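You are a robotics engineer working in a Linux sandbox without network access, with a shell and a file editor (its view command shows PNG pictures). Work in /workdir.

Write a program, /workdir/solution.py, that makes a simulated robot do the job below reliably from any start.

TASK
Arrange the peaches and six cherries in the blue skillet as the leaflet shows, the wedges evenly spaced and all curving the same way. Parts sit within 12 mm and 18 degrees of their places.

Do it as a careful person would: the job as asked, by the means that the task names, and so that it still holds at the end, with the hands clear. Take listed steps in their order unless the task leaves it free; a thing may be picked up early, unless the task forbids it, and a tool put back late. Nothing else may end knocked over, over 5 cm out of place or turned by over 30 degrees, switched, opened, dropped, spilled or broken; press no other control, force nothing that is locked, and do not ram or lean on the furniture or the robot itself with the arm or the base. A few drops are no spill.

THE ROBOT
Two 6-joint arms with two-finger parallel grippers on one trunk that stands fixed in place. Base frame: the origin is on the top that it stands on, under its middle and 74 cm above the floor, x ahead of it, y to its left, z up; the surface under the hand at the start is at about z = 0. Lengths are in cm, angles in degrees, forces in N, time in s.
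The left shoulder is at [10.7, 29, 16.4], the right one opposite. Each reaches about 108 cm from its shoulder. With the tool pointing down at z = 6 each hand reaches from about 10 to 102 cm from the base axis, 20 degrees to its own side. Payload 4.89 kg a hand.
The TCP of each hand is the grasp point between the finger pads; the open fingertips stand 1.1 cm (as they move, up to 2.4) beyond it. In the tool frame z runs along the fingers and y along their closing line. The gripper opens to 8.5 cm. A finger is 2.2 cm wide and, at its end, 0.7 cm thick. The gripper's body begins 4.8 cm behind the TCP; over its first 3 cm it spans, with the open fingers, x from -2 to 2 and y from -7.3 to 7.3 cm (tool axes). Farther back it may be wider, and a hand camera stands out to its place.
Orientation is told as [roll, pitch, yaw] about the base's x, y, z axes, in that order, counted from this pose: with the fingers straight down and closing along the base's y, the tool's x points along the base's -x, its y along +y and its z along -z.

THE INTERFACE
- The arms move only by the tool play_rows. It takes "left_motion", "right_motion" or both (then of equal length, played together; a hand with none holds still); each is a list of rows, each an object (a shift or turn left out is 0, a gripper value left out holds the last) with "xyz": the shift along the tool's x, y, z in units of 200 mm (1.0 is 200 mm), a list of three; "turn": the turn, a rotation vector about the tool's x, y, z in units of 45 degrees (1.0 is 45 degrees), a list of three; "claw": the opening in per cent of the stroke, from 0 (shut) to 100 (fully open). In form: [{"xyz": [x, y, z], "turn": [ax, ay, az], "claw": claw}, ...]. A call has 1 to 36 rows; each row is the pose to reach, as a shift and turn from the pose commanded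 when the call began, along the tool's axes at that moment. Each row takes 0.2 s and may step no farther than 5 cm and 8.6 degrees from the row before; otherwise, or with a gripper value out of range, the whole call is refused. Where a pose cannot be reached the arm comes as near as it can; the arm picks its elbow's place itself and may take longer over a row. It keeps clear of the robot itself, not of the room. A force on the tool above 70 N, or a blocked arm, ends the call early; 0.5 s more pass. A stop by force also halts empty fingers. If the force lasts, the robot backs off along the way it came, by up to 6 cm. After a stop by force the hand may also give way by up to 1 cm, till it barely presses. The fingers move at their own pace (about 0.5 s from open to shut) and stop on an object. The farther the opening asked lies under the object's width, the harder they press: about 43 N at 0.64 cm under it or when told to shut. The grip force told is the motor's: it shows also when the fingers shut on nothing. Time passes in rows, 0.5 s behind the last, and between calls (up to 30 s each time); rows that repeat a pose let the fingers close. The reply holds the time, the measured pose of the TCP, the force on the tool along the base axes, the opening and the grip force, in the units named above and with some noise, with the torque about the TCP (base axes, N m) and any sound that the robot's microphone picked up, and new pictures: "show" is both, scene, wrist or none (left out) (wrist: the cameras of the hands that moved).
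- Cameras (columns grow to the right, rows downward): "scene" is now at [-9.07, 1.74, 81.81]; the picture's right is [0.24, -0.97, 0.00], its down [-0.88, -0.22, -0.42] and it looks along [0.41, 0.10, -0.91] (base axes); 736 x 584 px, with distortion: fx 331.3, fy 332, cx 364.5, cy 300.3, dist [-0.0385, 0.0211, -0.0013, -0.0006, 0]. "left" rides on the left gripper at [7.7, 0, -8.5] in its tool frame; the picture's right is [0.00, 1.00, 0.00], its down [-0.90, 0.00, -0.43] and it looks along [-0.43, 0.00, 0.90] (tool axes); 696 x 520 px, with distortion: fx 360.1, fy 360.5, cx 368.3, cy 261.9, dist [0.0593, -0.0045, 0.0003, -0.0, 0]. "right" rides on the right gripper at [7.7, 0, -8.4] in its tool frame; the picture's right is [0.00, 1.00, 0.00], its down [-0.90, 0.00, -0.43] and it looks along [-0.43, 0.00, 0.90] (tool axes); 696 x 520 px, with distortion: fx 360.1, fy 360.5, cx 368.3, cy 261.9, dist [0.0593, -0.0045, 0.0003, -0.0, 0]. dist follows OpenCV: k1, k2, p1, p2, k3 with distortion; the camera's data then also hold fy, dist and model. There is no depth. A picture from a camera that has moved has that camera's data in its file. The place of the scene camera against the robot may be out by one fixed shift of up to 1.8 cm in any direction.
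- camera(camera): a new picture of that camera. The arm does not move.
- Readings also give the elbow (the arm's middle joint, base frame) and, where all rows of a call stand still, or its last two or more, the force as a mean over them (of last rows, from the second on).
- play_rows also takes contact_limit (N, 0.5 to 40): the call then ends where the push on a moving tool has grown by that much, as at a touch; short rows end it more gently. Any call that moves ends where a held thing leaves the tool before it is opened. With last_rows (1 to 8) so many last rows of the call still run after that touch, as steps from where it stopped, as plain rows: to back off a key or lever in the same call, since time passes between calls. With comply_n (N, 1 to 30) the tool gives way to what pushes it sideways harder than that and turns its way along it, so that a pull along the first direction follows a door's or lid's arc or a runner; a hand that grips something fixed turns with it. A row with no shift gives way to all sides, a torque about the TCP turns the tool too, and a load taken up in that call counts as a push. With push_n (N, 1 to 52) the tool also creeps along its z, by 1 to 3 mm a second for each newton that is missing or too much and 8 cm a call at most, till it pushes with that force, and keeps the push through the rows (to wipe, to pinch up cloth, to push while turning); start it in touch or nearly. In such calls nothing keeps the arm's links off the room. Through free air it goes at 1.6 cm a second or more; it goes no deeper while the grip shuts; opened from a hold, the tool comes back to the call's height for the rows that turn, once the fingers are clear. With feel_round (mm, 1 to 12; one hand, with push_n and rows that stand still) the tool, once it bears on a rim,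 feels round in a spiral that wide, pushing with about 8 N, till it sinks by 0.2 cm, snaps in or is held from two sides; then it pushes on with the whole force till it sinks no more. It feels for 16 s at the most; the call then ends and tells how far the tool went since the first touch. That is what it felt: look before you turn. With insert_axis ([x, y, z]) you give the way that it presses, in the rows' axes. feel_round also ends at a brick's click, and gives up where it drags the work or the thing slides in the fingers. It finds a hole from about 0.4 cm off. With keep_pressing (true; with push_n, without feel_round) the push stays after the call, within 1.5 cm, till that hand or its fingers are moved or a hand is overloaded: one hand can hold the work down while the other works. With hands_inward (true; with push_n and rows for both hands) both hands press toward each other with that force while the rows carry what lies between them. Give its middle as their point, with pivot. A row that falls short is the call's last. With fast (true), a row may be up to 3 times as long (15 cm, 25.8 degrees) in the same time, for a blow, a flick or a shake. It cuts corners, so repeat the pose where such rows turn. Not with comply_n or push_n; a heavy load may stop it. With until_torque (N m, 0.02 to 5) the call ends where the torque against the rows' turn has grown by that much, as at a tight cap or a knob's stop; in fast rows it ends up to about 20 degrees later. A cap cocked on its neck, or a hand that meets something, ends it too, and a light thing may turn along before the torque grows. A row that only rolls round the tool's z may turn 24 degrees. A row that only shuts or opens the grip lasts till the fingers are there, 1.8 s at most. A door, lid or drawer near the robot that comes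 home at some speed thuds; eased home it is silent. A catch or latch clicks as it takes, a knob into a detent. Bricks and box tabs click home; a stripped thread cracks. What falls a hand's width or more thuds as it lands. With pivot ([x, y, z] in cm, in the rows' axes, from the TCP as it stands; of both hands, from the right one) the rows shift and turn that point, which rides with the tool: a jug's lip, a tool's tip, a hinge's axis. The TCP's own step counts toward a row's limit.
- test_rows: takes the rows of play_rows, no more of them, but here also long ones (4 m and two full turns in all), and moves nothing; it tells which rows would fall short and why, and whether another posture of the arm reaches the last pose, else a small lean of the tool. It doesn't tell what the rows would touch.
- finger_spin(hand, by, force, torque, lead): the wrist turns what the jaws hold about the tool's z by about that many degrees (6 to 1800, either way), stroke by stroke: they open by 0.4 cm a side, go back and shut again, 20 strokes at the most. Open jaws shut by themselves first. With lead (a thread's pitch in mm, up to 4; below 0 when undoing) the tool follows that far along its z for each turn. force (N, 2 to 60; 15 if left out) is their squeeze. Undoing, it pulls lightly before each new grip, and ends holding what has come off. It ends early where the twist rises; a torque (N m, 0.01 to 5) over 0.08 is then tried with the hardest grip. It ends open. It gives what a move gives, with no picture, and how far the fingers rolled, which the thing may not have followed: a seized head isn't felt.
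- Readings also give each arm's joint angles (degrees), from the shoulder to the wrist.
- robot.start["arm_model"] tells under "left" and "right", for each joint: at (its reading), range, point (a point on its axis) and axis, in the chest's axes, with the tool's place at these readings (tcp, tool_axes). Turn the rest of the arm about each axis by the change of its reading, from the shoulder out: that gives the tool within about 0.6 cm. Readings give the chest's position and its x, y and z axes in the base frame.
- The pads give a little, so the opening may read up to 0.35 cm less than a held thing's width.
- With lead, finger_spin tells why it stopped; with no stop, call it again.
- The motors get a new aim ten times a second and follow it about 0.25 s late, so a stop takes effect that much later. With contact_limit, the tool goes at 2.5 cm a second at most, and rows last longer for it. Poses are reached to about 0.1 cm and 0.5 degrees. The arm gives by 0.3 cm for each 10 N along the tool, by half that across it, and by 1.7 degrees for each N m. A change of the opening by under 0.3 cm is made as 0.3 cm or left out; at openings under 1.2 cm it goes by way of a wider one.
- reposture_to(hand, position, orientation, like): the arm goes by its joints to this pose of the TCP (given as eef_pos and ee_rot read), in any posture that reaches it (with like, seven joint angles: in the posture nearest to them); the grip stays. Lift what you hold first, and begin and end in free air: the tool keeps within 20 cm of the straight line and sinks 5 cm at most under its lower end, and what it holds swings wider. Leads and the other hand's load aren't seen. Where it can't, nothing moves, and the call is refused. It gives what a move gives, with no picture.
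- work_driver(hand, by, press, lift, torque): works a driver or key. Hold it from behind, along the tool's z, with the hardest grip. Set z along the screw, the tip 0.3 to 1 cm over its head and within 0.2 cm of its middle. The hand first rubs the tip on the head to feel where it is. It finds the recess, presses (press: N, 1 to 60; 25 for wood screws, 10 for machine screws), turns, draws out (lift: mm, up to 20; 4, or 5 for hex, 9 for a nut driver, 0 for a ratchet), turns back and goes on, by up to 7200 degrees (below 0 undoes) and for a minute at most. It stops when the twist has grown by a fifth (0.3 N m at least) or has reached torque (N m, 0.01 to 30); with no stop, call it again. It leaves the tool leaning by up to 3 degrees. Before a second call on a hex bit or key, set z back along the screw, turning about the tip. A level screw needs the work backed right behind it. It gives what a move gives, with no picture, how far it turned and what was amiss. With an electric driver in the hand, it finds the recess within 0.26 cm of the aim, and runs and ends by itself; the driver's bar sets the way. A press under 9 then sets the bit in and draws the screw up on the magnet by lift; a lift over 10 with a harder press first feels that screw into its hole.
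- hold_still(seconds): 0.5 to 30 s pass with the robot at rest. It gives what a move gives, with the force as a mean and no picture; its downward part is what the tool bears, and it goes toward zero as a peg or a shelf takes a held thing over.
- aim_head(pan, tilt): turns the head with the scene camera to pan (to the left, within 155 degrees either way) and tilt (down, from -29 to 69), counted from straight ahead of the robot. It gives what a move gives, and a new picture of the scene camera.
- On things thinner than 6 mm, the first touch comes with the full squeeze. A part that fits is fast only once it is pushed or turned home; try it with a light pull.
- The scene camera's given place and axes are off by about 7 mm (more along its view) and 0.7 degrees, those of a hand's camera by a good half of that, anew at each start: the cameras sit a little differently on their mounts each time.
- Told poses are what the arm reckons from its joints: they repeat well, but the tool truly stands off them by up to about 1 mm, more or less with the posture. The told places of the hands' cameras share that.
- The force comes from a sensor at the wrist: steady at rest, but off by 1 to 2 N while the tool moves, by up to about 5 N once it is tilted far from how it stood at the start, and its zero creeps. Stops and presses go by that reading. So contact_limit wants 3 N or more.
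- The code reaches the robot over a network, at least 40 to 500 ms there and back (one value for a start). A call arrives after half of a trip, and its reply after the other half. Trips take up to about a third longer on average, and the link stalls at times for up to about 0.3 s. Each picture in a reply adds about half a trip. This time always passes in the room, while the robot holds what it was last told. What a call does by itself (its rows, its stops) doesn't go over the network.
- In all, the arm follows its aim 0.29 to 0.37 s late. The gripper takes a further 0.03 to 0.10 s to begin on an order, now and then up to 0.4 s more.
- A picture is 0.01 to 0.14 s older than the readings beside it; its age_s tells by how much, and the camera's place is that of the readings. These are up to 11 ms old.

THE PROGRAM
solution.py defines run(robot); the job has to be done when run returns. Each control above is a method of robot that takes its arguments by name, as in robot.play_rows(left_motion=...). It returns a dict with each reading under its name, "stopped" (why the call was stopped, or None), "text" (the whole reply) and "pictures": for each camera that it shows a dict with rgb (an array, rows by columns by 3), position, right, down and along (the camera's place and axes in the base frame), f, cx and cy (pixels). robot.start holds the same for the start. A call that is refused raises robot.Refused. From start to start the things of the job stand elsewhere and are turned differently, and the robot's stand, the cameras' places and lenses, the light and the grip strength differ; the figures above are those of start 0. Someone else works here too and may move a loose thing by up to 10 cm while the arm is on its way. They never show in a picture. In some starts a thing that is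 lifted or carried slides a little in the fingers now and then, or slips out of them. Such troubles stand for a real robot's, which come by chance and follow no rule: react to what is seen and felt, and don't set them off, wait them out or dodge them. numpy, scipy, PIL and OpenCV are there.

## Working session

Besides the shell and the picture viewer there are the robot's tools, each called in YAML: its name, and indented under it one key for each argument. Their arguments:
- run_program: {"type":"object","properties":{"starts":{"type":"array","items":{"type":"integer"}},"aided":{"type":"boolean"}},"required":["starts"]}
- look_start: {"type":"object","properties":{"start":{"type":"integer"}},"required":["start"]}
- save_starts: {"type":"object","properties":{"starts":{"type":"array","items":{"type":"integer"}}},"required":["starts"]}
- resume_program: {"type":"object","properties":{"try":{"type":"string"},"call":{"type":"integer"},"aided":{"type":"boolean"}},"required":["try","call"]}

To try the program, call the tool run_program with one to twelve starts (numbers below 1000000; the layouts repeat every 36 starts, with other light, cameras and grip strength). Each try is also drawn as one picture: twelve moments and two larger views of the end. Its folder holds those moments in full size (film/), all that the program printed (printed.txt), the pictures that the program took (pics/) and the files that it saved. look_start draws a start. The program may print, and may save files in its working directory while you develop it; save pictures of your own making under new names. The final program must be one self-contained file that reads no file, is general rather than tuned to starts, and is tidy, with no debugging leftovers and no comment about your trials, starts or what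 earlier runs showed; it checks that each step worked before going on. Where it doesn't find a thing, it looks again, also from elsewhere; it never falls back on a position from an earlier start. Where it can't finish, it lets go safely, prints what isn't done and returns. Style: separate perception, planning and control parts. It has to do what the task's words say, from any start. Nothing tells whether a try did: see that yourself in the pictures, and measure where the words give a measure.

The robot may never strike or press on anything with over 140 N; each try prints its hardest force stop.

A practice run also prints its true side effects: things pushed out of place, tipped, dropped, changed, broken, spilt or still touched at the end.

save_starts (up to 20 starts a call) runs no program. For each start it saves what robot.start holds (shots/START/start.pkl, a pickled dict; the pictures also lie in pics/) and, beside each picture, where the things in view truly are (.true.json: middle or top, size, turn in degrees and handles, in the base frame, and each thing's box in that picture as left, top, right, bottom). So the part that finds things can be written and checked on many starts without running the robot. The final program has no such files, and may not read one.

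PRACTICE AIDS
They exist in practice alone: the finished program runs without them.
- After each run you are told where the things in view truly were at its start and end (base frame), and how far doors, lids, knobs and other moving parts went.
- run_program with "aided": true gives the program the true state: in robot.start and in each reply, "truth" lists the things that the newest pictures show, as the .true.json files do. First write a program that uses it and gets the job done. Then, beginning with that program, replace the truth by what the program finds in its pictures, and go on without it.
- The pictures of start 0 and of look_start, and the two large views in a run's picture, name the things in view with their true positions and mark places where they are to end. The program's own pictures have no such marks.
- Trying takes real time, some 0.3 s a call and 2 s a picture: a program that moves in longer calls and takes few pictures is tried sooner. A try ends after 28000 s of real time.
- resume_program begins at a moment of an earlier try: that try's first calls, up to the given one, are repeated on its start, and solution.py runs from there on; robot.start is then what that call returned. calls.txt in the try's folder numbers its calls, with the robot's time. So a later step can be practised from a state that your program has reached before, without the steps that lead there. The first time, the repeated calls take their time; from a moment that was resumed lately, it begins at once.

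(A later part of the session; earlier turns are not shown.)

```bash
cd /workdir; cat src/30_pictures.py src/35_fruit.py
```

```text
# ======================================================================================
# Perception
# ======================================================================================

class Picture:
    """A camera's picture, with the means to go between its pixels and places in the room.

    `misfit` corrects the camera's told place: a shift and a rotation vector in its own axes.
    `white` is the colour that the pale worktop has for this camera.
    `hand` holds points on the fingertips, and on what they hold, in front of a hand's camera.
    """

    def __init__(self, data, misfit=None, white=None, hand=None):
        self.data, self.hand = data, hand
        misfit = np.zeros(6) if misfit is None else misfit
        told = np.column_stack([data['right'], data['down'], data['along']])
        self.position = data['position'] + told @ misfit[:3]
        self.axes = told @ Rotation.from_rotvec(misfit[3:], degrees=True).as_matrix()
        self.lens = np.array([[data['f'], 0, data['cx']], [0, data.get('fy', data['f']), data['cy']], [0, 0, 1]])
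        self.distortion = np.array(data.get('dist', np.zeros(5)), float)
        self.rgb = data['rgb']
        self.white = self.worktop_colour() if white is None else white

    @cached_property
    def colour(self):
        """The picture with the worktop's colour as (1, 1, 1)."""
        return cv2.GaussianBlur(np.float32(self.rgb / self.white), (0, 0), 0.7)

    def worktop_colour(self):
        colours = self.sample(np.float32(self.rgb), level_grid(WORKTOP, 0, 1.0)).reshape(-1, 3)
        colours = colours[colours.max(axis=1) < 250]
        return np.median(colours[colours.min(axis=1) >= np.median(colours.min(axis=1))], axis=0)

    def project(self, points):
        """The pixels of these points; far outside the picture for points that lie out of view."""
        local = (points - self.position) @ self.axes
        depth = np.maximum(local[..., 2], 1e-3)
        x, y = np.clip(local[..., 0] / depth, -2, 2), np.clip(local[..., 1] / depth, -2, 2)
        k1, k2, p1, p2, k3 = self.distortion
        r2 = x * x + y * y
        radial = 1 + r2 * (k1 + r2 * (k2 + r2 * k3))
        bent = np.stack([x * radial + 2 * p1 * x * y + p2 * (r2 + 2 * x * x),
                         y * radial + 2 * p2 * x * y + p1 * (r2 + 2 * y * y)], axis=-1)
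        return np.where((r2 < 3)[..., None], bent * np.diag(self.lens)[:2] + self.lens[:2, 2], -1000)

    def on_level(self, pixels, height):
        """The points at this height that the pixels show."""
        flat = cv2.undistortPoints(np.float64(pixels).reshape(-1, 1, 2), self.lens, self.distortion)[:, 0]
        rays = np.column_stack([flat, np.ones(len(flat))]) @ self.axes.T
        return self.position + rays * ((height - self.position[2]) / rays[:, 2])[:, None]

    def looks_down_on(self, point):
        """Whether the camera sees a point steeply enough to judge what lies there."""
        return apart(point, self.position) < 1.2 * (self.position[2] - point[2])

    def sample(self, image, points):
        """The values of an image at a two-dimensional array of points; NaN where out of view."""
        pixels = np.float32(self.project(points))
        return cv2.remap(image, pixels, None, cv2.INTER_LINEAR, borderValue=(math.nan,) * 4)


WORKTOP = (0, 70, -60, 60)
USUAL_MISFIT = np.array([0.3, 0.3, 0.7, 0.3, 0.3, 0.3])


def level_grid(bounds, height, spacing):
    x, y = np.meshgrid(np.arange(*bounds[:2], spacing), np.arange(*bounds[2:], spacing), indexing='ij')
    return np.dstack([x, y, np.full(x.shape, float(height))])


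def disc(inner, outer):
    """A kernel that takes the mean over a ring with these radii in pixels."""
    radius = np.hypot(*np.mgrid[-outer:outer + 1, -outer:outer + 1])
    ring = np.float32((radius >= inner) & (radius <= outer))
    return ring / ring.sum()


def blueness(picture):
    red, _, blue = cv2.split(picture.colour)
    return np.maximum(blue - 1.15 * red, 0)


# ---------------------------------------------------------------- the skillet

def spot_skillet(picture):
    """The rough middle of the skillet, as a warm-coloured disc in a dark ring; or None."""
    grid = level_grid(WORKTOP, RIM_HEIGHT - 0.5, 0.5)
    colour = picture.sample(picture.colour, grid)
    warm = np.float32(colour[..., 0] > 1.8 * colour[..., 2] + 0.05)
    dark = np.float32(colour[..., 0] < 0.3)
    score = cv2.filter2D(warm, -1, disc(0, 18)) * cv2.filter2D(dark, -1, disc(24, 27))
    best = np.unravel_index(np.argmax(score), score.shape)
    return grid[best] * [1, 1, 0] if score[best] > 0.25 else None


def rim_pixels(picture, centre, search):
    """The pixels where the skillet's inside meets its blue rim, sought round a rough middle."""
    radii = RIM_RADIUS + np.arange(-search, search + 0.5, 0.04)
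    points = centre + UP * RIM_HEIGHT + around(120)[:, None] * radii[:, None]
    blue = cv2.GaussianBlur(picture.sample(blueness(picture), points), (9, 1), 1.5)
    found = []
    for profile, line in zip(blue, points):
        if np.isnan(profile).any() or profile.max() < 0.07:
            continue
        first = np.argmax(profile > profile.max() / 2)
        if first > 0:
            share = (profile.max() / 2 - profile[first - 1]) / (profile[first] - profile[first - 1])
            found.append(line[first - 1] + share * (line[first] - line[first - 1]))
    return picture.project(np.reshape(found, (-1, 3)))


def rim_errors(picture, pixels, centre):
    return np.hypot(*(picture.on_level(pixels, RIM_HEIGHT)[:, :2] - centre[:2]).T) - RIM_RADIUS


def fit_rim(picture, centre, search):
    """The middle of the rim that is seen near a rough middle, or None if too little of it fits."""
    for width, tolerance in ((search, 0.4), (0.7, 0.15)):
        pixels = rim_pixels(picture, centre, width)
        if len(pixels) < 20:
            return None
        fit = least_squares(lambda xy: rim_errors(picture, pixels, xy), centre[:2], loss='cauchy', f_scale=tolerance)
        centre = np.append(fit.x, 0)
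    return centre if np.sum(np.abs(fit.fun) < 0.3) >= 20 else None


def find_handle(picture, centre):
    """The bearing of the skillet's handle, or None if the picture does not show it."""
    directions = around(720)
    points = centre + UP * HANDLE_HEIGHT + directions[:, None] * np.arange(15.5, 21, 0.25)[:, None]
    blue = picture.sample(blueness(picture), points)
    share = np.mean(blue > 0.06, axis=1)
    offsets = np.arange(-24, 25)
    windows = (np.arange(720)[:, None] + offsets) % 720
    scores = share[windows] @ np.where(np.abs(offsets) < 8, 1 / 15, np.where(np.abs(offsets) > 14, -1 / 20, 0))
    window = windows[np.argmax(scores)]
    if scores.max() < 0.7 or np.isnan(blue[window]).any():
        return None
    return bearing(share[window] @ directions[window])


def calibrate(views, centre):
    """A hand camera's misfit and the skillet's middle, from several views of the rim."""
    misfit = np.zeros(6)
    for search in (1.5, 0.6):
        pictures = [Picture(view.data, misfit, view.white) for view in views]
        rims = [(picture, rim_pixels(picture, centre, search)) for picture in pictures]

        def errors(x):
            parts = [rim_errors(Picture(picture.data, x[:6], picture.white), pixels, x[6:])
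                     for picture, pixels in rims if len(pixels)]
            return np.concatenate([search * np.arctan(part / search * 4) / 0.4 for part in parts] + [x[:6] / USUAL_MISFIT])

        fit = least_squares(errors, np.r_[misfit, centre[:2]])
        misfit, centre = fit.x[:6], np.append(fit.x[6:], 0)
    return misfit, centre


# ---------------------------------------------------------------- the trays

def find_trays(picture):
    """The corners of the green trays, as far as the picture shows them."""
    spacing = 0.15
    grid = level_grid(WORKTOP, TRAY_RIM_HEIGHT, spacing)
    red, green, blue = cv2.split(picture.sample(picture.colour, grid))
    mask = np.uint8((green > 1.12 * red + 0.02) & (green > 1.04 * blue))
    mask = cv2.morphologyEx(mask, cv2.MORPH_OPEN, np.ones((3, 3)))
    mask = cv2.morphologyEx(mask, cv2.MORPH_CLOSE, np.ones((7, 7)))
    trays = []
    for contour in cv2.findContours(mask, cv2.RETR_EXTERNAL, cv2.CHAIN_APPROX_SIMPLE)[0]:
        if cv2.contourArea(contour) * spacing ** 2 > 50:
            corners = cv2.boxPoints(cv2.minAreaRect(contour))[:, ::-1] * spacing + grid[0, 0, :2]
            trays.append(np.column_stack([corners, np.zeros(4)]))
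    return trays


# ---------------------------------------------------------------- the fruit

def cherry_votes(picture):
    """For each pixel, from 1 where it has a cherry's colour to -1 where it has not."""
    red, green, blue = cv2.split(picture.colour)
    purple = ((red + blue) / 2 - green) / (red + 0.05)
    votes = np.minimum((purple - 0.17) / 0.04, (red - np.maximum(green, blue) - 0.03) / 0.03)
    return with_glints(np.clip(votes, -1, 1), picture, widest=0.5)


def peach_votes(picture):
    """For each pixel, from 1 where it has a peach's colour to -1 where it has not.

    Peach is yellower than the caramel. A sheen adds white light, which leaves the hue of the
    squared colours as it is; where the sheen washes the colour out, a pixel says little.
    """
    red, green, blue = cv2.split(picture.colour)
    hue = (green ** 2 - blue ** 2) / np.maximum(red ** 2 - blue ** 2, 1e-3)
    plain = np.minimum((green - (red + blue) / 2 - 0.011) / 0.015, (red - blue - 0.14) / 0.05)
    shiny = np.minimum.reduce([(hue - 0.36) / 0.025, (red - blue - 0.2) / 0.05, (0.8 * red - blue) / 0.04])
    not_green = np.where(picture.rgb[..., 0] > 245, 1, (red - green) / 0.04)
    pale = np.clip((green - 0.35) / 0.25, 0, 1) * (red > green - 0.1)
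    votes = np.clip(np.minimum(np.maximum(plain, shiny), not_green), 0.7 * pale - 1, 1)
    return with_glints(votes, picture, widest=1.3)


def with_glints(votes, picture, widest):
    """The votes with bright gaps of up to this width, and the small holes in patches, counted for the colour."""
    scale = picture.lens[0, 0] / picture.position[2]
    size = 2 * round(widest * scale / 2) + 1
    patches = np.uint8(votes > 0.5)
    bridged = cv2.morphologyEx(patches, cv2.MORPH_CLOSE, cv2.getStructuringElement(cv2.MORPH_ELLIPSE, (size, size)))
    patches |= bridged & (picture.colour[..., 0] > 0.95) & (picture.colour[..., 0] > picture.colour[..., 1] - 0.2)
    _, gaps, facts, _ = cv2.connectedComponentsWithStats(1 - patches, connectivity=4)
    small = facts[:, cv2.CC_STAT_AREA] < (3 * widest * scale) ** 2
    return np.where((patches > 0) | small[gaps], np.maximum(votes, 0.7), votes)


def hull_mask(shape, pixels):
    return cv2.fillConvexPoly(np.zeros(shape[:2], np.uint8), cv2.convexHull(np.int32(pixels)), 1) > 0


def open_view(picture, skillet, inside):
    """Where the picture shows the skillet's inside, or else what lies outside it, without the hand in the way."""
    height, width = shape = picture.rgb.shape[:2]
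    rim = picture.project(skillet.centre + around(90) * RIM_RADIUS + UP * RIM_HEIGHT)
    foot = picture.project(skillet.centre + around(90) * CARAMEL_RADIUS)
    area = hull_mask(shape, rim) if inside else ~hull_mask(shape, np.vstack([rim, foot]))
    tips = picture.project(picture.hand)
    sides = [[x, y] for x in (0, width) for y in (0.7 * height, height)]
    return area & ~hull_mask(shape, np.vstack([tips, sides]))


class Evidence:
    """The votes of one picture for fruit of a kind's colour; they are 0 where it shows nothing."""

    def __init__(self, picture, kind, skillet, inside):
        self.picture, self.shown = picture, open_view(picture, skillet, inside)
        self.votes = (cherry_votes if kind is CHERRY else peach_votes)(picture) * self.shown
        self.unexplained = self.votes.copy()

    def cover(self, piece):
        """The window of the picture round a piece, the piece's silhouette in it, and its whole area."""
        pixels = self.picture.project(piece.surface)
        low = np.int32(pixels.min(axis=(0, 1)))
        size = np.minimum(np.int32(pixels.max(axis=(0, 1))) + 2 - low, 400)
        mask = np.zeros(size[::-1], np.uint8)
        rings = np.int32((pixels - low) * 16)
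        for first in range(0, len(rings) - 1, 3):
            cv2.fillConvexPoly(mask, cv2.convexHull(rings[first:first + 4].reshape(-1, 2)), 1, cv2.LINE_8, 4)
        (left, top), (right, bottom) = np.clip([low, low + size], 0, self.shown.shape[::-1])
        inner = mask[max(top - low[1], 0):, max(left - low[0], 0):][:bottom - top, :right - left]
        return np.s_[top:bottom, left:right], inner > 0, max(cv2.countNonZero(mask), 1)

    def pixel_size(self, point):
        return max((point - self.picture.position) @ self.picture.axes[:, 2], 1.0) / self.picture.lens[0, 0]

    def gain(self, piece):
        """The square centimetres of fruit that a piece would explain, less those that speak against it."""
        window, mask, _ = self.cover(piece)
        return self.unexplained[window][mask].sum() * self.pixel_size(piece.at) ** 2

    def share_shown(self, piece):
        window, mask, area = self.cover(piece)
        return self.shown[window][mask].sum() / area

    def agreement(self, piece):
        """The mean vote on as much of the piece as is shown."""
        window, mask, _ = self.cover(piece)
        return self.votes[window][mask].sum() / max(self.shown[window][mask].sum(), 1)

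    def leave_to_explain(self, pieces):
        self.unexplained = self.votes.copy()
        for piece in pieces:
            window, mask, _ = self.cover(piece)
            self.unexplained[window][mask] = np.minimum(self.votes[window][mask], 0)

    def thick_spots(self, height, least):
        """Points at a height under the middles of unexplained patches that are at least so thick."""
        depth = cv2.distanceTransform(np.uint8(self.unexplained > 0.3), cv2.DIST_L2, 3)
        rows, columns = np.nonzero((depth > 2.5) & (depth == cv2.dilate(depth, np.ones((21, 21)))))
        if not len(rows):
            return []
        points = self.picture.on_level(np.column_stack([columns, rows]), height)
        return [(2 * radius * self.pixel_size(point), point) for radius, point in zip(depth[rows, columns], points)
                if 2 * radius * self.pixel_size(point) > least and self.picture.looks_down_on(point)]


def climb(piece, views, steps, rounds):
    """Move a piece by ever smaller steps to where it explains the most. Returns its gain and the piece."""
    def moved(piece, change):
        at = piece.at + turn(UP, piece.yaw) @ change[:3]
        return replace(piece, at=at, yaw=piece.yaw + change[3], roll=piece.roll + change[4], pitch=piece.pitch + change[5])

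    changes = np.diag(steps)[np.nonzero(steps)]
    changes = np.vstack([changes, -changes])
    best, floor = sum(view.gain(piece) for view in views), piece.at[2] - 1e-6
    for _ in range(12 * rounds):
        before = best
        for change in changes:
            trial = moved(piece, change)
            gain = sum(view.gain(trial) for view in views) if trial.at[2] > floor else -math.inf
            if gain > best:
                best, piece = gain, trial
        if best == before:
            changes, rounds = changes / 2, rounds - 1
            if not rounds:
                break
    return best, piece


def fit_flat(piece, views, step, rounds):
    return climb(piece, views, step * np.array([1, 1, 0, 18 * (piece.kind is WEDGE), 0, 0]), rounds)


def fit_freely(piece, views):
    """The best fit of a piece that may lie askew; it takes more than one view."""
    steps = np.array([0.5, 0.5, 0.5, 12, 20, 12]) * ([1, 1, 1, 0, 0, 0] if piece.kind is CHERRY else 1)
    lies = {WEDGE: product((0, 180), (-105, -70, -20, 30), (-18, 18)),
            HALF: [(0, 0, 0), (0, 180, 0)], CHERRY: [(0, 0, 0)]}[piece.kind]
    fits = [climb(replace(piece, yaw=piece.yaw + swing, roll=roll, pitch=pitch, askew=True), views, steps, 3)
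            for swing, roll, pitch in lies]
    gain, best = max(fits, key=lambda fit: fit[0])
    return gain, from_lower_face(best) if piece.kind is WEDGE else best


def from_lower_face(wedge):
    """The same lie of a wedge, with its roll counted from the lower of its two cut faces."""
    if -115 <= wedge.roll <= 65:
        return wedge
    return replace(wedge, yaw=wedge.yaw + 180, roll=wrap(130 - wedge.roll), pitch=-wedge.pitch)


def fit_at(spot, kind, views, world):
    """The gain and the piece of a kind that best explains a thick spot."""
    at = np.append(spot[:2], world.support_at(spot, kind))
    fits = [fit_flat(Piece(kind, at, yaw), views, 0.8, 2) for yaw in range(0, 360, 45 if kind is WEDGE else 360)]
    fits = [fit_flat(piece, views, 0.2, 2) for _, piece in sorted(fits, key=lambda fit: -fit[0])[:3]]
    return max(fits, key=lambda fit: fit[0])


def showing(views, piece):
    """Those of the views that show a piece well."""
    return [view for view in views if view.picture.looks_down_on(piece.at) and view.share_shown(piece) > 0.75]


def least_agreement(views, piece):
    return min((view.agreement(piece) for view in showing(views, piece)), default=1.0)


def settle(piece, views, world):
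    """A piece's exact place, and how it lies if it does not seem to lie flat."""
    floor = np.append(piece.at[:2], world.support_at(piece.at, piece.kind))
    gain, piece = fit_flat(Piece(piece.kind, floor, piece.yaw), views, 0.15, 3)
    if least_agreement(views, piece) < 0.85:
        other_gain, other = fit_freely(piece, views)
        if other_gain > 1.15 * gain:
            return other
    return piece


def explain(views, world, kinds, wanted, unmoved):
    """The pieces that explain the views' patches: those that have not moved, then one for each thick patch left."""
    pieces, tried = list(unmoved), []
    while len(tried) < 30:
        for view in views:
            view.leave_to_explain(pieces)
        spots = [spot for view in views for spot in view.thick_spots(TRAY_FLOOR + 1, 0.9)
                 if wanted(spot[1]) and all(apart(spot[1], other) > 0.8 for other in tried)]
        if not spots:
            break
        _, spot = max(spots, key=lambda spot: spot[0])
        tried.append(spot)
        one_half = any(piece.kind is HALF for piece in pieces + world.pieces)
        fits = [fit_at(spot, kind, views, world) for kind in kinds if not (kind is HALF and one_half)]
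        fits = [(gain, piece) for gain, piece in fits if gain > piece.kind.least_area * max(2, len(showing(views, piece)))]
        if fits:
            pieces.append(max(fits, key=lambda fit: fit[0])[1])
    for index, piece in enumerate(pieces):
        if len(shown_by := showing(views, piece)) > 1:
            for view in shown_by:
                view.leave_to_explain(pieces[:index] + pieces[index + 1:])
            pieces[index] = settle(piece, shown_by, world)
    return pieces


def find_pieces(pictures, world):
    """The world's pieces, with those that two or more of these pictures show found anew."""
    found, kept = [], []
    for inside, kinds in product((True, False), ((HALF, WEDGE), (CHERRY,))):
        views = [Evidence(picture, kinds[0], world.skillet, inside) for picture in pictures]

        def believable(piece):
            return len(showing(views, piece)) > 1 and (world.on_a_dish(piece.at) or least_agreement(views, piece) > 0.4)

        def wanted(point):
            return world.in_skillet(point) == inside and world.may_hold_fruit(point)

        known = [piece for piece in world.pieces if piece.kind in kinds and world.in_skillet(piece.at) == inside]
        unmoved = [piece for piece in known if not piece.askew and least_agreement(views, piece) > 0.8]
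        seen = explain(views, replace(world, pieces=found + kept), kinds, wanted, unmoved)
        found += filter(believable, seen)
        kept += [piece for piece in known
                 if len(showing(views, piece)) < 2 or replace(world, pieces=seen).nearest(piece.kind, piece.at, 1.2)]
    return found + [piece for piece in kept if not replace(world, pieces=found).nearest(piece.kind, piece.at, 1.2)]


def follow(picture, world, piece):
    """A piece as one picture shows it at about its known place; None if it does not lie so there."""
    view = Evidence(picture, piece.kind, world.skillet, world.in_skillet(piece.at))
    if view.share_shown(piece) < 0.6:
        return piece
    view.leave_to_explain([other for other in world.pieces
                           if other is not piece and (other.kind is CHERRY) == (piece.kind is CHERRY)])
    _, now = fit_flat(piece, [view], 0.5, 4)
    return now if view.agreement(now) > piece.kind.least_agreement else None
```

```bash
cd /workdir; head -c 29000 src/40_planning.py
```

```text
# ======================================================================================
# Planning
# ======================================================================================

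TRAVEL_HEIGHT = 11.0
FINGER_HALF_WIDTH, FINGER_THICKNESS = 1.1, 0.7
OPEN, SHUT = 8.5, 0.0
SHOULDER_BACK = -52.0  # beyond this angle the elbow meets the trunk


# ---------------------------------------------------------------- the arms' reach

class Kinematics:
    """An arm's joints, from the robot's own model of it, in the posture that it starts in."""

    def __init__(self, model, chest):
        moving = [i for i, (low, high) in enumerate(model['range']) if high > low]
        self.zero = np.array(model['at'])[moving]
        self.limits = np.array(model['range'])[moving] + np.outer([5, 5, 6, 5, 5, 5], [1, -1])
        self.limits[1, 0] = max(self.limits[1, 0], SHOULDER_BACK)
        self.points = np.array(model['point'])[moving] + chest
        axes = np.array(model['axis'])[moving]
        self.axes = axes / np.linalg.norm(axes, axis=1)[:, None]
        self.tool = Pose(np.array(model['tcp']) + chest, np.array(model['tool_axes']).T)
        self.base = self.points[0] * [1, 1, 0]

    def forward(self, joints):
        """The tool's pose, and a point on and the direction of each joint's axis."""
        R, shift, points, axes = np.eye(3), np.zeros(3), [], []
        for point, axis, angle in zip(self.points, self.axes, joints - self.zero):
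            point, axis = R @ point + shift, R @ axis
            points.append(point)
            axes.append(axis)
            step = turn(axis, angle)
            R, shift = step @ R, step @ (shift - point) + point
        return Pose(R @ self.tool.p + shift, R @ self.tool.R), np.array(points), np.array(axes)

    def solve(self, pose):
        """The joint angles for a pose, whatever their limits; None if there are none."""
        joints = self.zero.copy()
        joints[0] += wrap(bearing(pose.p - self.base) - bearing(self.tool.p - self.base)) * self.axes[0, 2]
        for _ in range(30):
            now, points, axes = self.forward(joints)
            error = np.r_[pose.p - now.p, 30 * (now.back - pose.back)]
            if np.linalg.norm(error) < 0.05:
                roll = pose.R[:, 0] @ now.R[:, :2]
                joints[-1] = wrap(joints[-1] + bearing(roll) * np.sign(axes[-1] @ now.R[:, 2]))
                return joints
            jacobian = np.vstack([np.cross(axes, now.p - points).T, 30 * np.cross(axes, -now.back).T])[:, :-1]
            step = np.degrees(np.linalg.solve(jacobian.T @ jacobian + np.eye(5), jacobian.T @ error))
            joints[:-1] += step * min(1, 30 / np.abs(step).max())
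        return None

    def leeway(self, pose, gap=WEDGE.open_gap):
        """About how far the hand is from the end of a joint or from its own shoulder; below zero beyond."""
        joints = self.solve(pose)
        if joints is None:
            return -10.0
        to_ends = np.minimum(joints - self.limits[:, 0], self.limits[:, 1] - joints).min()
        column, shoulder = self.forward(joints)[1][:2]
        housing = np.vstack([np.linspace(column, column + 1.1 * (shoulder - column), 4), self.base + UP * 7])
        return min(to_ends / 2, clearance(pose, gap, housing) - 8.0)

    def leeway_down_to(self, pose):
        return min(self.leeway(pose), self.leeway(hover(pose)))

    def outward(self, point):
        return bearing(point - self.base)

    def eased(self, pose, gap=WEDGE.open_gap):
        """The pose, shifted away from the arm's base if that gives the hand the leeway that it lacks."""
        shifted = (pose.shifted(distance * heading(self.outward(pose.p))) for distance in range(0, 15, 3))
        return next((other for other in shifted if self.leeway(other, gap) > 1), pose)

    def between(self, a, b):
        """Poses on a straight line from a to b that spin the way round that the wrist allows."""
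        from_joints, to_joints = self.solve(a), self.solve(b)
        spin = wrap(b.spin - a.spin)
        if from_joints is not None and to_joints is not None:
            change = (to_joints - from_joints) * np.sign(self.axes[:, 2])
            spin += 360 * round((change[0] + change[-1] - spin) / 360)
        count = max(1, math.ceil(abs(spin) / 40), math.ceil(apart(a.p, b.p) / 12))
        poses = []
        for share in np.arange(1, count + 1) / count:
            back = a.back + (b.back - a.back) * share
            axes = tipping(back / np.linalg.norm(back)) @ tool_axes(a.spin + spin * share)
            poses.append(Pose(a.p + (b.p - a.p) * share, axes))
        return poses

    def route(self, a, b, height):
        """A way from a to b that goes up, across at a height, and down. It keeps off the arm's shoulder."""
        across = [hover(a, height), *self.between(hover(a, height), hover(b, height))]
        return [hover(a), *map(self.eased, [hover(a), *across, hover(b)]), hover(b), b]


def hover(pose, height=TRAVEL_HEIGHT):
    return pose.raised(max(0.0, height - pose.p[2]))


# ---------------------------------------------------------------- the hand's shape

def fingertip(gap):
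    """How far the fingertips stand beyond the TCP at this opening; they swing on links."""
    link = 5.715
    return 2.4 - link + math.sqrt(link ** 2 - (gap / 2 - 0.5) ** 2)


def hand_boxes(gap):
    """The half of the hand at +y, as boxes (least x, y, z, most x, y, z) in the tool's axes."""
    pad, tip, side = gap / 2, fingertip(gap), FINGER_HALF_WIDTH
    return np.array([[-side, pad, tip - 0.8, side, pad + FINGER_THICKNESS, tip],
                     [-side, pad, tip - 4.4, side, pad + 1.3, tip - 0.8],
                     [-1.4, pad, tip - 7.0, 1.4, pad + 3.1, tip - 4.4],
                     [-2.0, -1, -10.0, 2.0, 6.2 + 0.13 * gap, -5.6],
                     [-4.5, -1, -30.0, 4.5, 4.5, -8.0],
                     [4.0, -1, -12.5, 10.2, 2.5, -7.0]])


def clearance(pose, gap, points):
    """The least distance from the hand to these points; below zero where they lie inside it."""
    local = (points - pose.p) @ pose.R
    local[:, 1] = np.abs(local[:, 1])
    boxes = hand_boxes(gap)[:, None]
    beyond = np.maximum(boxes[..., :3] - local, local - boxes[..., 3:])
    distances = np.linalg.norm(np.maximum(beyond, 0), axis=-1) + np.minimum(beyond.max(axis=-1), 0)
    return distances.min(initial=10.0)


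def standing(point, R, gap):
    """The pose in which the fingertips stand on either side of a point, the lowest corner level with it."""
    middle = point - R[:, 2] * fingertip(gap)
    return Pose(np.append(middle[:2], point[2] - fingertip_corners(R, gap)[:, 2].min()), R)


def fingertip_corners(R, gap):
    """The eight corners of the two fingertips, from the TCP."""
    return np.array([[x, side * (gap / 2 + y), fingertip(gap)] for x in (-FINGER_HALF_WIDTH, FINGER_HALF_WIDTH)
                     for side in (-1, 1) for y in (0, FINGER_THICKNESS)]) @ R.T


# ---------------------------------------------------------------- what is in the way

class Obstacles:
    """Points on all that a hand must keep off, and on what it cannot come down to, under the skillet's flare.

    The leaflet is taken to lean back from right behind the dishes.
    """

    def __init__(self, world):
        centre, handle = world.skillet.centre, heading(world.skillet.handle)
        wall = [centre + around(120) * radius + UP * height for radius, height in
                ((CARAMEL_RADIUS, 1.3), (12.6, 2.9), (13.2, RIM_HEIGHT + 0.3),
                 *product([RIM_RADIUS + RIM_WIDTH], (0.6, 1.8, 3.3, RIM_HEIGHT + 0.3)))]
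        grip = [centre + np.outer(np.arange(RIM_RADIUS, HANDLE_REACH, 0.8), handle) + np.cross(UP, handle) * side
                + UP * height for side in (-1.6, 0, 1.6) for height in (1.0, 3.5, HANDLE_TOP)]
        rims = [along_outline(tray + 0.5 * np.sign(tray.mean(axis=0) - tray), 0.6) + UP * (TRAY_RIM_HEIGHT - 0.1)
                for tray in world.trays]
        self.dishes = np.vstack(wall + grip + rims)
        self.pieces = {piece: piece.points for piece in world.pieces}
        far_side = world.far_side()
        self.leaflet = np.vstack([far_side + X_AXIS * (0.5 + 0.38 * height) + UP * height for height in range(2, 27, 3)])

    def near(self, point, *ignored, within=14):
        """The points near a place, but for those of some pieces."""
        points = np.vstack([self.dishes] + [surface for piece, surface in self.pieces.items() if piece not in ignored])
        return points[np.hypot(*(points - point)[:, :2].T) < within]

    def room_for(self, piece, *ignored):
        """How far a piece would lie from all else, up to 5 cm; below zero where it would overlap something."""
        points, outline = self.near(piece.at, *ignored, within=8), convex_outline(piece.points)
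        points = points[(points[:, 2] > piece.at[2] + 0.1) & (points[:, 2] < piece.points[:, 2].max() + 0.5)]
        normals = outward_normals(outline)
        return (points @ normals.T - np.sum(outline * normals, axis=1)).max(axis=1).min(initial=5.0)

    def entangled(self, piece, moved):
        """Whether a piece is seen to lie askew, or must do so since it overlaps something that does not."""
        return piece.askew or self.room_for(piece, moved, *(other for other in self.pieces if other.askew)) < -0.25

    def cost(self, poses, gap, *ignored):
        """How tight it gets for the hand at these poses; infinite if it does not fit."""
        points = self.near(poses[len(poses) // 2].p, *ignored)
        room = min(clearance(pose, gap, points) for pose in poses)
        room_behind = min(clearance(pose, gap, self.leaflet) for pose in poses[::max(1, len(poses) - 1)])
        if min(room, room_behind) < -0.3:
            return math.inf
        return 3 * max(0.0, 0.7 - room) + 10 * max(0.0, -room) + max(0.0, 1 - room_behind)


# ---------------------------------------------------------------- grasps

@dataclass(frozen=True)
class Hold:
    """How the jaws stand to a piece. Their spin and the bearing of their tilt count from its yaw."""
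    spin: float
    tilt: float
    toward: float
    cost: float = 0.0


WEDGE_HOLDS = [Hold(0, 26, 90), Hold(180, 26, 90, cost=0.3)]
ROUND_HOLDS = [Hold(0, tilt, 0, cost=tilt / 15) for tilt in (0, 10, 20, 30, 38)]


def grasp_pose(piece, hold, gap):
    """The pose in which the jaws, at this opening, stand round a piece.

    A wedge would squirt out of upright jaws, so they lean toward its back, with the lower
    fingertip on the floor. Round fruit is taken at its widest.
    """
    R = tool_axes(piece.yaw + hold.spin, hold.tilt, piece.yaw + hold.toward)
    if piece.kind is WEDGE:
        return standing(piece.at + 0.3 * heading(piece.yaw + 90), R, gap)
    height, depth = (2.2, 1.0) if piece.kind is HALF else (0.9, 0.45)
    tilt = math.radians(hold.tilt)
    depth = min(depth, (height - 0.15 - FINGER_HALF_WIDTH * math.sin(tilt)) / math.cos(tilt))
    return Pose(piece.at + UP * height - R[:, 2] * (fingertip(piece.kind.held_gap) - depth), R)


@dataclass(eq=False)
class Stance:
    """A way to stand the jaws round a piece or its place, turned as `piece` is."""
    piece: Piece
    hold: Hold
    pose: Pose
    cost: float

    @property
    def set_down(self):
        """The pose in which the jaws, holding a piece, have it just over this place."""
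        return grasp_pose(self.piece, self.hold, self.piece.kind.held_gap).raised(0.2 if self.piece.kind is WEDGE else 0.05)


def holds_for(piece):
    return WEDGE_HOLDS if piece.kind is WEDGE else ROUND_HOLDS


def horn_pose(wedge, R, height, gap):
    """The pose in which the jaws span a wedge from horn to horn, with the fingertips' lowest corner at a height."""
    middle = wedge.horns.mean(axis=0)
    return Pose(middle + R[:, 2] * (height - fingertip_corners(R, gap)[:, 2].min() - middle[2]) / R[2, 2], R)


# ---------------------------------------------------------------- strokes with the fingertips

SWIVEL_TILT, SWIVEL_LAG, SWIVEL_STEP = 18, 28, 42
PECK_LENGTH, PECK_RISE = 1.2, 0.45
HORN_OPEN, HORN_HELD = 7.2, 5.5
LONGEST_DRAW = 3.6


@dataclass(eq=False)
class Stroke:
    """The poses that take the fingertips against a piece, and how the piece should lie afterwards.

    The jaws are wider by `slack` on their way down and up.
    """
    poses: list
    gap: float
    outcome: Piece
    slack: float = 0.0
    cost: float = 0.0

    @property
    def key_poses(self):
        return self.poses[0], self.poses[len(self.poses) // 2], self.poses[-1]


@dataclass(frozen=True)
class Pusher:
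    """How the fingers are set for a push. With a spin of 0 they go side by side, else one leads by the gap."""
    gap: float
    spin: float
    slack: float = 0.0
    cost: float = 0.0


BLADE, FORK, RAKE = Pusher(SHUT, 90), Pusher(1.4, 0, slack=0.6), Pusher(3.6, 90, cost=0.5)


@dataclass(frozen=True)
class Push:
    """A way to push a piece, toward a bearing that counts from its yaw.

    A push aside of its middle (to the left, as the push goes) rolls a wedge along a wall at its back.
    """
    toward: float
    effort: float
    pushers: tuple = BLADE, FORK
    heights: tuple = 0.15, 0.45, 0.85  # the highest passes over a tray's rim
    worth_of_leaning_ahead: float = 0.0
    aside: float = 0.0


ROUND_PUSHES = [Push(toward, effort=0.4) for toward in range(0, 360, 30)]
WEDGE_PUSHES = [Push(-90, 0.4, (BLADE, FORK, RAKE)), Push(90, 0.6, (BLADE, FORK, RAKE)),
                *(Push(horn, 1.1, (FORK,), (0.15, 0.45), worth_of_leaning_ahead=3.5) for horn in (16, 164))]
ROUGH_PUSHES = [*(Push(90, 0.8, (BLADE,), (0.15,), aside=aside) for aside in (-2.8, 2.8)),
                *(Push(toward, 1.2, (BLADE,)) for toward in (0, 45, 135, 180, -25, -55, -125, -155))]


def push_stroke(piece, outcome, push, length, pusher, R, height):
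    """A push by fingers that are set as R. It goes in rising pecks, so that they do not jam on a sloping face."""
    ahead = heading(piece.yaw + push.toward)
    middle = piece.at + push.aside * np.cross(UP, ahead) + ahead * pusher.gap / 2 * (pusher is RAKE)
    start = standing(middle + UP * height, R, pusher.gap)
    for _ in range(20):
        room = clearance(start, pusher.gap + pusher.slack, piece.points)
        if room > 0.3:
            break
        start = start.shifted(ahead * min(-0.1, room - 0.3))
    else:
        return None
    poses = [start]
    for part in np.linspace(0, length * ahead, 1 + math.ceil(length / PECK_LENGTH))[1:]:
        poses += [start.shifted(part + 0.6 * ahead + UP * PECK_RISE), start.shifted(part)]
    unseen = ahead @ R[:, 0] < -0.5
    leaning = 10 * (1 - start.back[2]) - push.worth_of_leaning_ahead * start.back @ ahead
    return Stroke(poses, pusher.gap, outcome, pusher.slack, cost=pusher.cost + leaning + 0.7 * unseen + height)


def swivel_stroke(wedge, angle, lean, spin):
    """The jaws stand loosely round a wedge and turn it where it lies; it lags behind them.

    The hand leans toward the horn that moves away from the wedge's back, or by `lean` more toward the back.
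    """
    sense, roll = np.sign(angle), SWIVEL_TILT * math.sin(math.radians(lean))
    gap, middle = 2.7 - 0.029 * roll, [0.4 * sense, 0.1 + 0.008 * roll, 0.15]
    poses = [standing(wedge.at + turn(UP, yaw) @ middle, tool_axes(yaw + spin, SWIVEL_TILT, yaw + 90 + sense * (90 - lean)), gap)
             for yaw in wedge.yaw + np.linspace(0, angle + sense * SWIVEL_LAG, 11)]
    return Stroke(poses, gap, replace(wedge, yaw=wedge.yaw + angle), slack=1.0)


def lean_to_lay_flat(wedge, R):
    """How far jaws that hold a wedge's horns, set as R, should lean toward its back to lay it down; and the roll left.

    They can lean farther if the camera is on their upper side.
    """
    back = heading(wedge.yaw + 90)
    wanted = wedge.roll + math.degrees(math.atan2(-R[:, 2] @ back, -R[2, 2]))
    lean = np.clip(wanted, *((-55, 35) if R[:, 0] @ back > 0 else (-35, 55)))
    return lean, abs(wanted - lean)


# ---------------------------------------------------------------- choices

class Attempts:
    """What has been tried on pieces, and how they lay at the time."""
    MOST = 3

    def __init__(self):
        self.made = []

    def note(self, piece, what):
        self.made.append((piece, what))

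    def count(self, piece, what):
        return sum(what == other and fits(lie, piece, AIMED) for lie, other in self.made)

    def used_up(self, piece, what):
        return self.count(piece, what) >= self.MOST


class Planner:
    """Chooses grasps and strokes for one arm. `can_go` asks the robot whether the arm gets through some poses."""

    def __init__(self, world, kinematics, can_go, attempts):
        self.world, self.kinematics, self.can_go, self.attempts = world, kinematics, can_go, attempts
        self.obstacles = Obstacles(world)
        self.wedge_holds = WEDGE_HOLDS
        self.checked = {}

    def in_reach(self, poses, leeway=-0.7):
        return all(self.kinematics.leeway_down_to(pose) > leeway for pose in poses) and self.can_go(poses)

    def view(self, point, height, spin):
        """An upright pose about over a point, spun as near as can be to the spin asked; or None."""
        for lift, change in product((0, 5, 10), sorted(range(-180, 180, 20), key=abs)):
            pose = self.kinematics.eased(Pose(np.append(point[:2], height + lift), tool_axes(spin + change)), OPEN)
            if clearance(pose, OPEN, self.obstacles.leaflet) > 0 and self.in_reach([pose], leeway=1):
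                return pose
        return None

    # ------------------------------------------------------------ taking and setting down

    def stances(self, piece, hold, gap, moved, yaw_slack=(0,)):
        """The stances with this hold that fit, the best first. Round fruit may be taken from any side."""
        if piece.kind is WEDGE:
            options = [(replace(piece, yaw=piece.yaw + slack), abs(slack) / 3) for slack in yaw_slack]
        else:
            outward = self.kinematics.outward(piece.at)
            options = [(replace(piece, yaw=outward + spin), abs(spin) / 300) for spin in range(-180, 180, 15)]
        found = []
        for turned, extra in options:
            pose = grasp_pose(turned, hold, gap)
            found.append(Stance(turned, hold, pose, extra + self.obstacles.cost([pose], gap, moved)))
        return sorted((stance for stance in found if stance.cost < math.inf), key=lambda stance: stance.cost)

    def first_in_reach(self, stances, leeway=-0.7):
        """The first stance that the arm gets to with a little to spare, both downward and toward its base."""
        def margins(pose):
            return [pose, pose.raised(-0.7), pose.shifted(-0.5 * heading(self.kinematics.outward(pose.p)))]

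        return next((stance for stance in stances if self.in_reach(margins(stance.pose), leeway)), None)

    def pick_stance(self, piece, hold):
        if (piece, hold) not in self.checked:
            stances = [] if self.obstacles.entangled(piece, piece) else self.stances(piece, hold, piece.kind.open_gap, piece)
            self.checked[piece, hold] = self.first_in_reach([stance for stance in stances if stance.cost < 3.7], leeway=0.0)
        return self.checked[piece, hold]

    def place_stance(self, place, hold, moved):
        if self.obstacles.room_for(place, moved) < -0.1:
            return None
        return self.first_in_reach(self.stances(place, hold, place.kind.release_gap, moved, (0, -3, 3, -6, 6)))

    def aim_at(self, places):
        """Count only on those holds of a wedge with which one of these places can be served."""
        self.wedge_holds = [hold for hold in WEDGE_HOLDS if any(
            place.kind is WEDGE and self.place_stance(place, hold, None) for place in places)] or WEDGE_HOLDS

    def order(self, places, unfilled, pieces):
        """The unfilled places, each with the pieces to try for it, in the order to serve them.

        A piece that lies on a place goes there. Next come the places that allow only one hold,
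        while there is still a choice of pieces. Places and pieces far from the arm's base go first.
        """
        pieces = sorted(pieces, key=lambda piece: -apart(piece.at, self.kinematics.base))
        ranked = []
        for index in unfilled:
            place = places[index]
            lying_there = [piece for piece in pieces if apart(piece.at, place.at) < 2.5]
            holds = sum(self.kinematics.leeway_down_to(stance.pose) > 0 for hold in WEDGE_HOLDS if place.kind is WEDGE
                        for stance in self.stances(place, hold, WEDGE.release_gap, None))
            rank = not lying_there, holds, -apart(place.at, self.kinematics.base)
            ranked.append((rank, index, lying_there or pieces))
        return [(index, pieces) for _, index, pieces in sorted(ranked, key=lambda entry: entry[0])]

    def transfer(self, pieces, place):
        """The piece to bring to a place, with the stances to take it and to set it down; None if there is none."""
        for piece in pieces:
            best, least = None, math.inf
            for hold in holds_for(piece):
                pick = hold.cost < least and self.pick_stance(piece, hold)
                put = pick and self.place_stance(place, hold, piece)
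                if put and hold.cost + pick.cost + put.cost < least:
                    best, least = (piece, pick, put), hold.cost + pick.cost + put.cost
            if best:
                return best
        return None

    def free_places(self, piece, room, also_in_skillet=False):
        """Places on the trays where a piece would lie flat with so much room and be easy to take, the best first."""
        spots = []
        for spot in level_grid(WORKTOP, 0, 1.5).reshape(-1, 3):
            if self.world.near_a_dish(spot, -3.5) and (also_in_skillet or not self.world.in_skillet(spot)):
                nearest = min((apart(point, spot) for point in self.obstacles.near(spot, piece, within=6)), default=6)
                spots.append((nearest - apart(spot, piece.at) / 30, spot + UP * self.world.floor_at(spot)))
        spots = [spot for _, spot in sorted(spots, key=lambda entry: -entry[0]) if self.kinematics.leeway(
            Pose(spot + UP * 3, tool_axes(0, 20, self.kinematics.outward(spot)))) > 0]
        swings = sorted(range(-180, 180, 30), key=abs) if piece.kind is WEDGE else (0,)
        places = (Piece(piece.kind, spot, piece.yaw + swing) for spot, swing in product(spots[:40], swings))
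        return (place for place in places
                if self.obstacles.room_for(place, piece) > room and self.shortfall(place, piece) < 0.7)

    def parking(self, piece):
        """The stances to take a piece and to set it down on a tray; or None."""
        picks = [pick for hold in holds_for(piece) if (pick := self.pick_stance(piece, hold))]
        if not picks:
            return None
        pick = min(picks, key=lambda pick: pick.cost + pick.hold.cost)
        for place in self.free_places(piece, room=0.5):
            if put := self.first_in_reach(self.stances(place, pick.hold, piece.kind.open_gap, piece), leeway=0.5):
                return pick, put
        return None

    def horn_grasp(self, wedge):
        """The best way to stand the jaws round the horns of a wedge that lies askew; or None."""
        floor = max(self.world.floor_at(horn) for horn in wedge.horns)
        leans = [(0, 0)] + [(20, wedge.yaw + toward) for toward in range(0, 360, 45)]
        grasps = []
        for spin, lean, height in product((-90, 90), leans, (0.15, 0.5, 0.9, 1.4, 2.2)):
            pose = horn_pose(wedge, tool_axes(wedge.yaw + spin, *lean), floor + height, HORN_HELD)
            depth = fingertip(HORN_HELD) - max((wedge.horns - pose.p) @ pose.R[:, 2])
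            if depth > 0.3:
                cost = max(0.0, 1.2 - depth) + lean[0] / 50 + max(0.0, lean_to_lay_flat(wedge, pose.R)[1] - 35) / 25
                grasps.append(Stroke([pose], HORN_HELD, wedge, HORN_OPEN - HORN_HELD, cost + height / 5))
        return self.easiest(grasps, wedge)

    def turnover(self, wedge):
        """The ways to take a wedge that lies askew by its horns, and to lay it flat where it has room; or None."""
        pick = self.horn_grasp(wedge)
        if pick is None:
            return None
        axes = pick.poses[0].R
        spin = 90 * np.sign(wrap(pick.poses[0].spin - wedge.yaw))
        for lean, room in product(lean_to_lay_flat(wedge, axes)[0] * np.array([1, 0.7]), (1.5, 0.7)):
            for place in islice(self.free_places(wedge, room, also_in_skillet=True), 60):
                pose = standing(place.at + UP * 0.15, tool_axes(place.yaw + spin, lean, place.yaw + 90), HORN_HELD)
                if put := self.easiest([replace(pick, poses=[pose], outcome=place, cost=2.0)], wedge):
                    return pick, put
        return None

    # ------------------------------------------------------------ turning and pushing

    def after(self, piece, shift, angle=0):
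        """How a piece should lie once it has been moved along the floor: a boat stays one, all else lies flat."""
        at = piece.at * [1, 1, 0] + shift
        lie = piece if piece.is_boat else Piece(piece.kind, at)
        return replace(lie, at=at + UP * self.world.floor_at(at), yaw=piece.yaw + angle)

    def shortfall(self, piece, moved):
        """How much the best grasp of a piece lacks in reach and in room."""
        lying, gap = self.after(piece, 0), piece.kind.open_gap
        if piece.is_boat:
            gap = HORN_OPEN
            poses = [horn_pose(lying, tool_axes(piece.yaw + spin), lying.at[2] + 0.5, gap) for spin in (-90, 90)]
        elif piece.kind is WEDGE:
            poses = [grasp_pose(lying, hold, gap) for hold in self.wedge_holds]
        else:
            outward = self.kinematics.outward(piece.at)
            poses = [grasp_pose(replace(lying, yaw=outward + spin), ROUND_HOLDS[2], gap) for spin in range(-90, 90, 30)]
        near, lacks = self.obstacles.near(piece.at, moved), []
        for pose in poses:
            room = min(clearance(pose, gap, near), clearance(pose, gap, self.obstacles.leaflet))
            lacks.append(2 * max(0.0, 0.4 - room) + max(0.0, 1.5 - self.kinematics.leeway_down_to(pose)))
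        crowding = max(0.0, 1.5 - self.obstacles.room_for(lying, moved))
        return min(lacks) + 0.3 * crowding + self.obstacles.entangled(piece, moved)

    def easiest(self, strokes, moved, *shoved):
        """Of these strokes, the one with the most room that the arm can make; or None."""
        costs = {}
        for stroke in filter(None, strokes):
            cost = stroke.cost + self.obstacles.cost(stroke.poses[:1], stroke.gap + stroke.slack, moved)
            if cost < 4.5:
                cost = max(cost, stroke.cost + self.obstacles.cost(stroke.poses, stroke.gap, moved, *shoved))
            if cost < 4.5:
                costs[stroke] = cost
        reachable = (stroke for stroke in sorted(costs, key=costs.get)
                     if all(self.kinematics.leeway(pose) > 0.3 for pose in stroke.key_poses))
        return next((stroke for stroke in islice(reachable, 6) if self.in_reach(stroke.key_poses, 0.0)), None)

    def swivels(self, wedge, sense):
        """Ever wider turns of a wedge: how it would lie, the effort, and the strokes that begin the turn."""
        for angle in range(20, 190, 10):
            step = sense * angle / math.ceil(angle / SWIVEL_STEP)
            strokes = starmap(partial(swivel_stroke, wedge, step), product((0, 30, 60, 90), (0, 180)))
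            yield self.after(wedge, 0, sense * angle), 0.2 + angle / 100, strokes

    def pushes(self, piece, push):
        """Ever longer pushes of a piece: how it would lie, the effort, and the strokes that do it."""
        outward = self.kinematics.outward(piece.at)
        leans = [(0, outward)] + [(tilt, outward + toward) for tilt in (18, 35) for toward in range(0, 360, 45)]

        def strokes(outcome, length):
            for pusher, spin, lean, height in product(push.pushers, (0, 180), leans, push.heights):
                R = tool_axes(piece.yaw + push.toward + pusher.spin + spin, *lean)
                if pusher.gap * abs(R[2, 1]) < 0.6:
                    yield push_stroke(piece, outcome, push, length, pusher, R, height)

        for length in range(1 + piece.askew, 4 if push.aside else 9):
            angle = -6.5 * push.aside * length
            advance = 2.3 * (math.cos(math.radians(angle)) - 1) if push.aside else length
            outcome = self.after(piece, advance * heading(piece.yaw + push.toward), angle)
            yield outcome, push.effort + 0.07 * length, strokes(outcome, length)

    def shift(self, piece, least_gain, roughly=False):
        """The stroke that does most to make a piece fit to be taken, if it gains so much; or None.

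        A way that was tried from the same lie before is worth less. A rough stroke may meet a wedge
        at a slant, and may shove other small fruit along.
        """
        shoved = [other for other in self.world.pieces i
```

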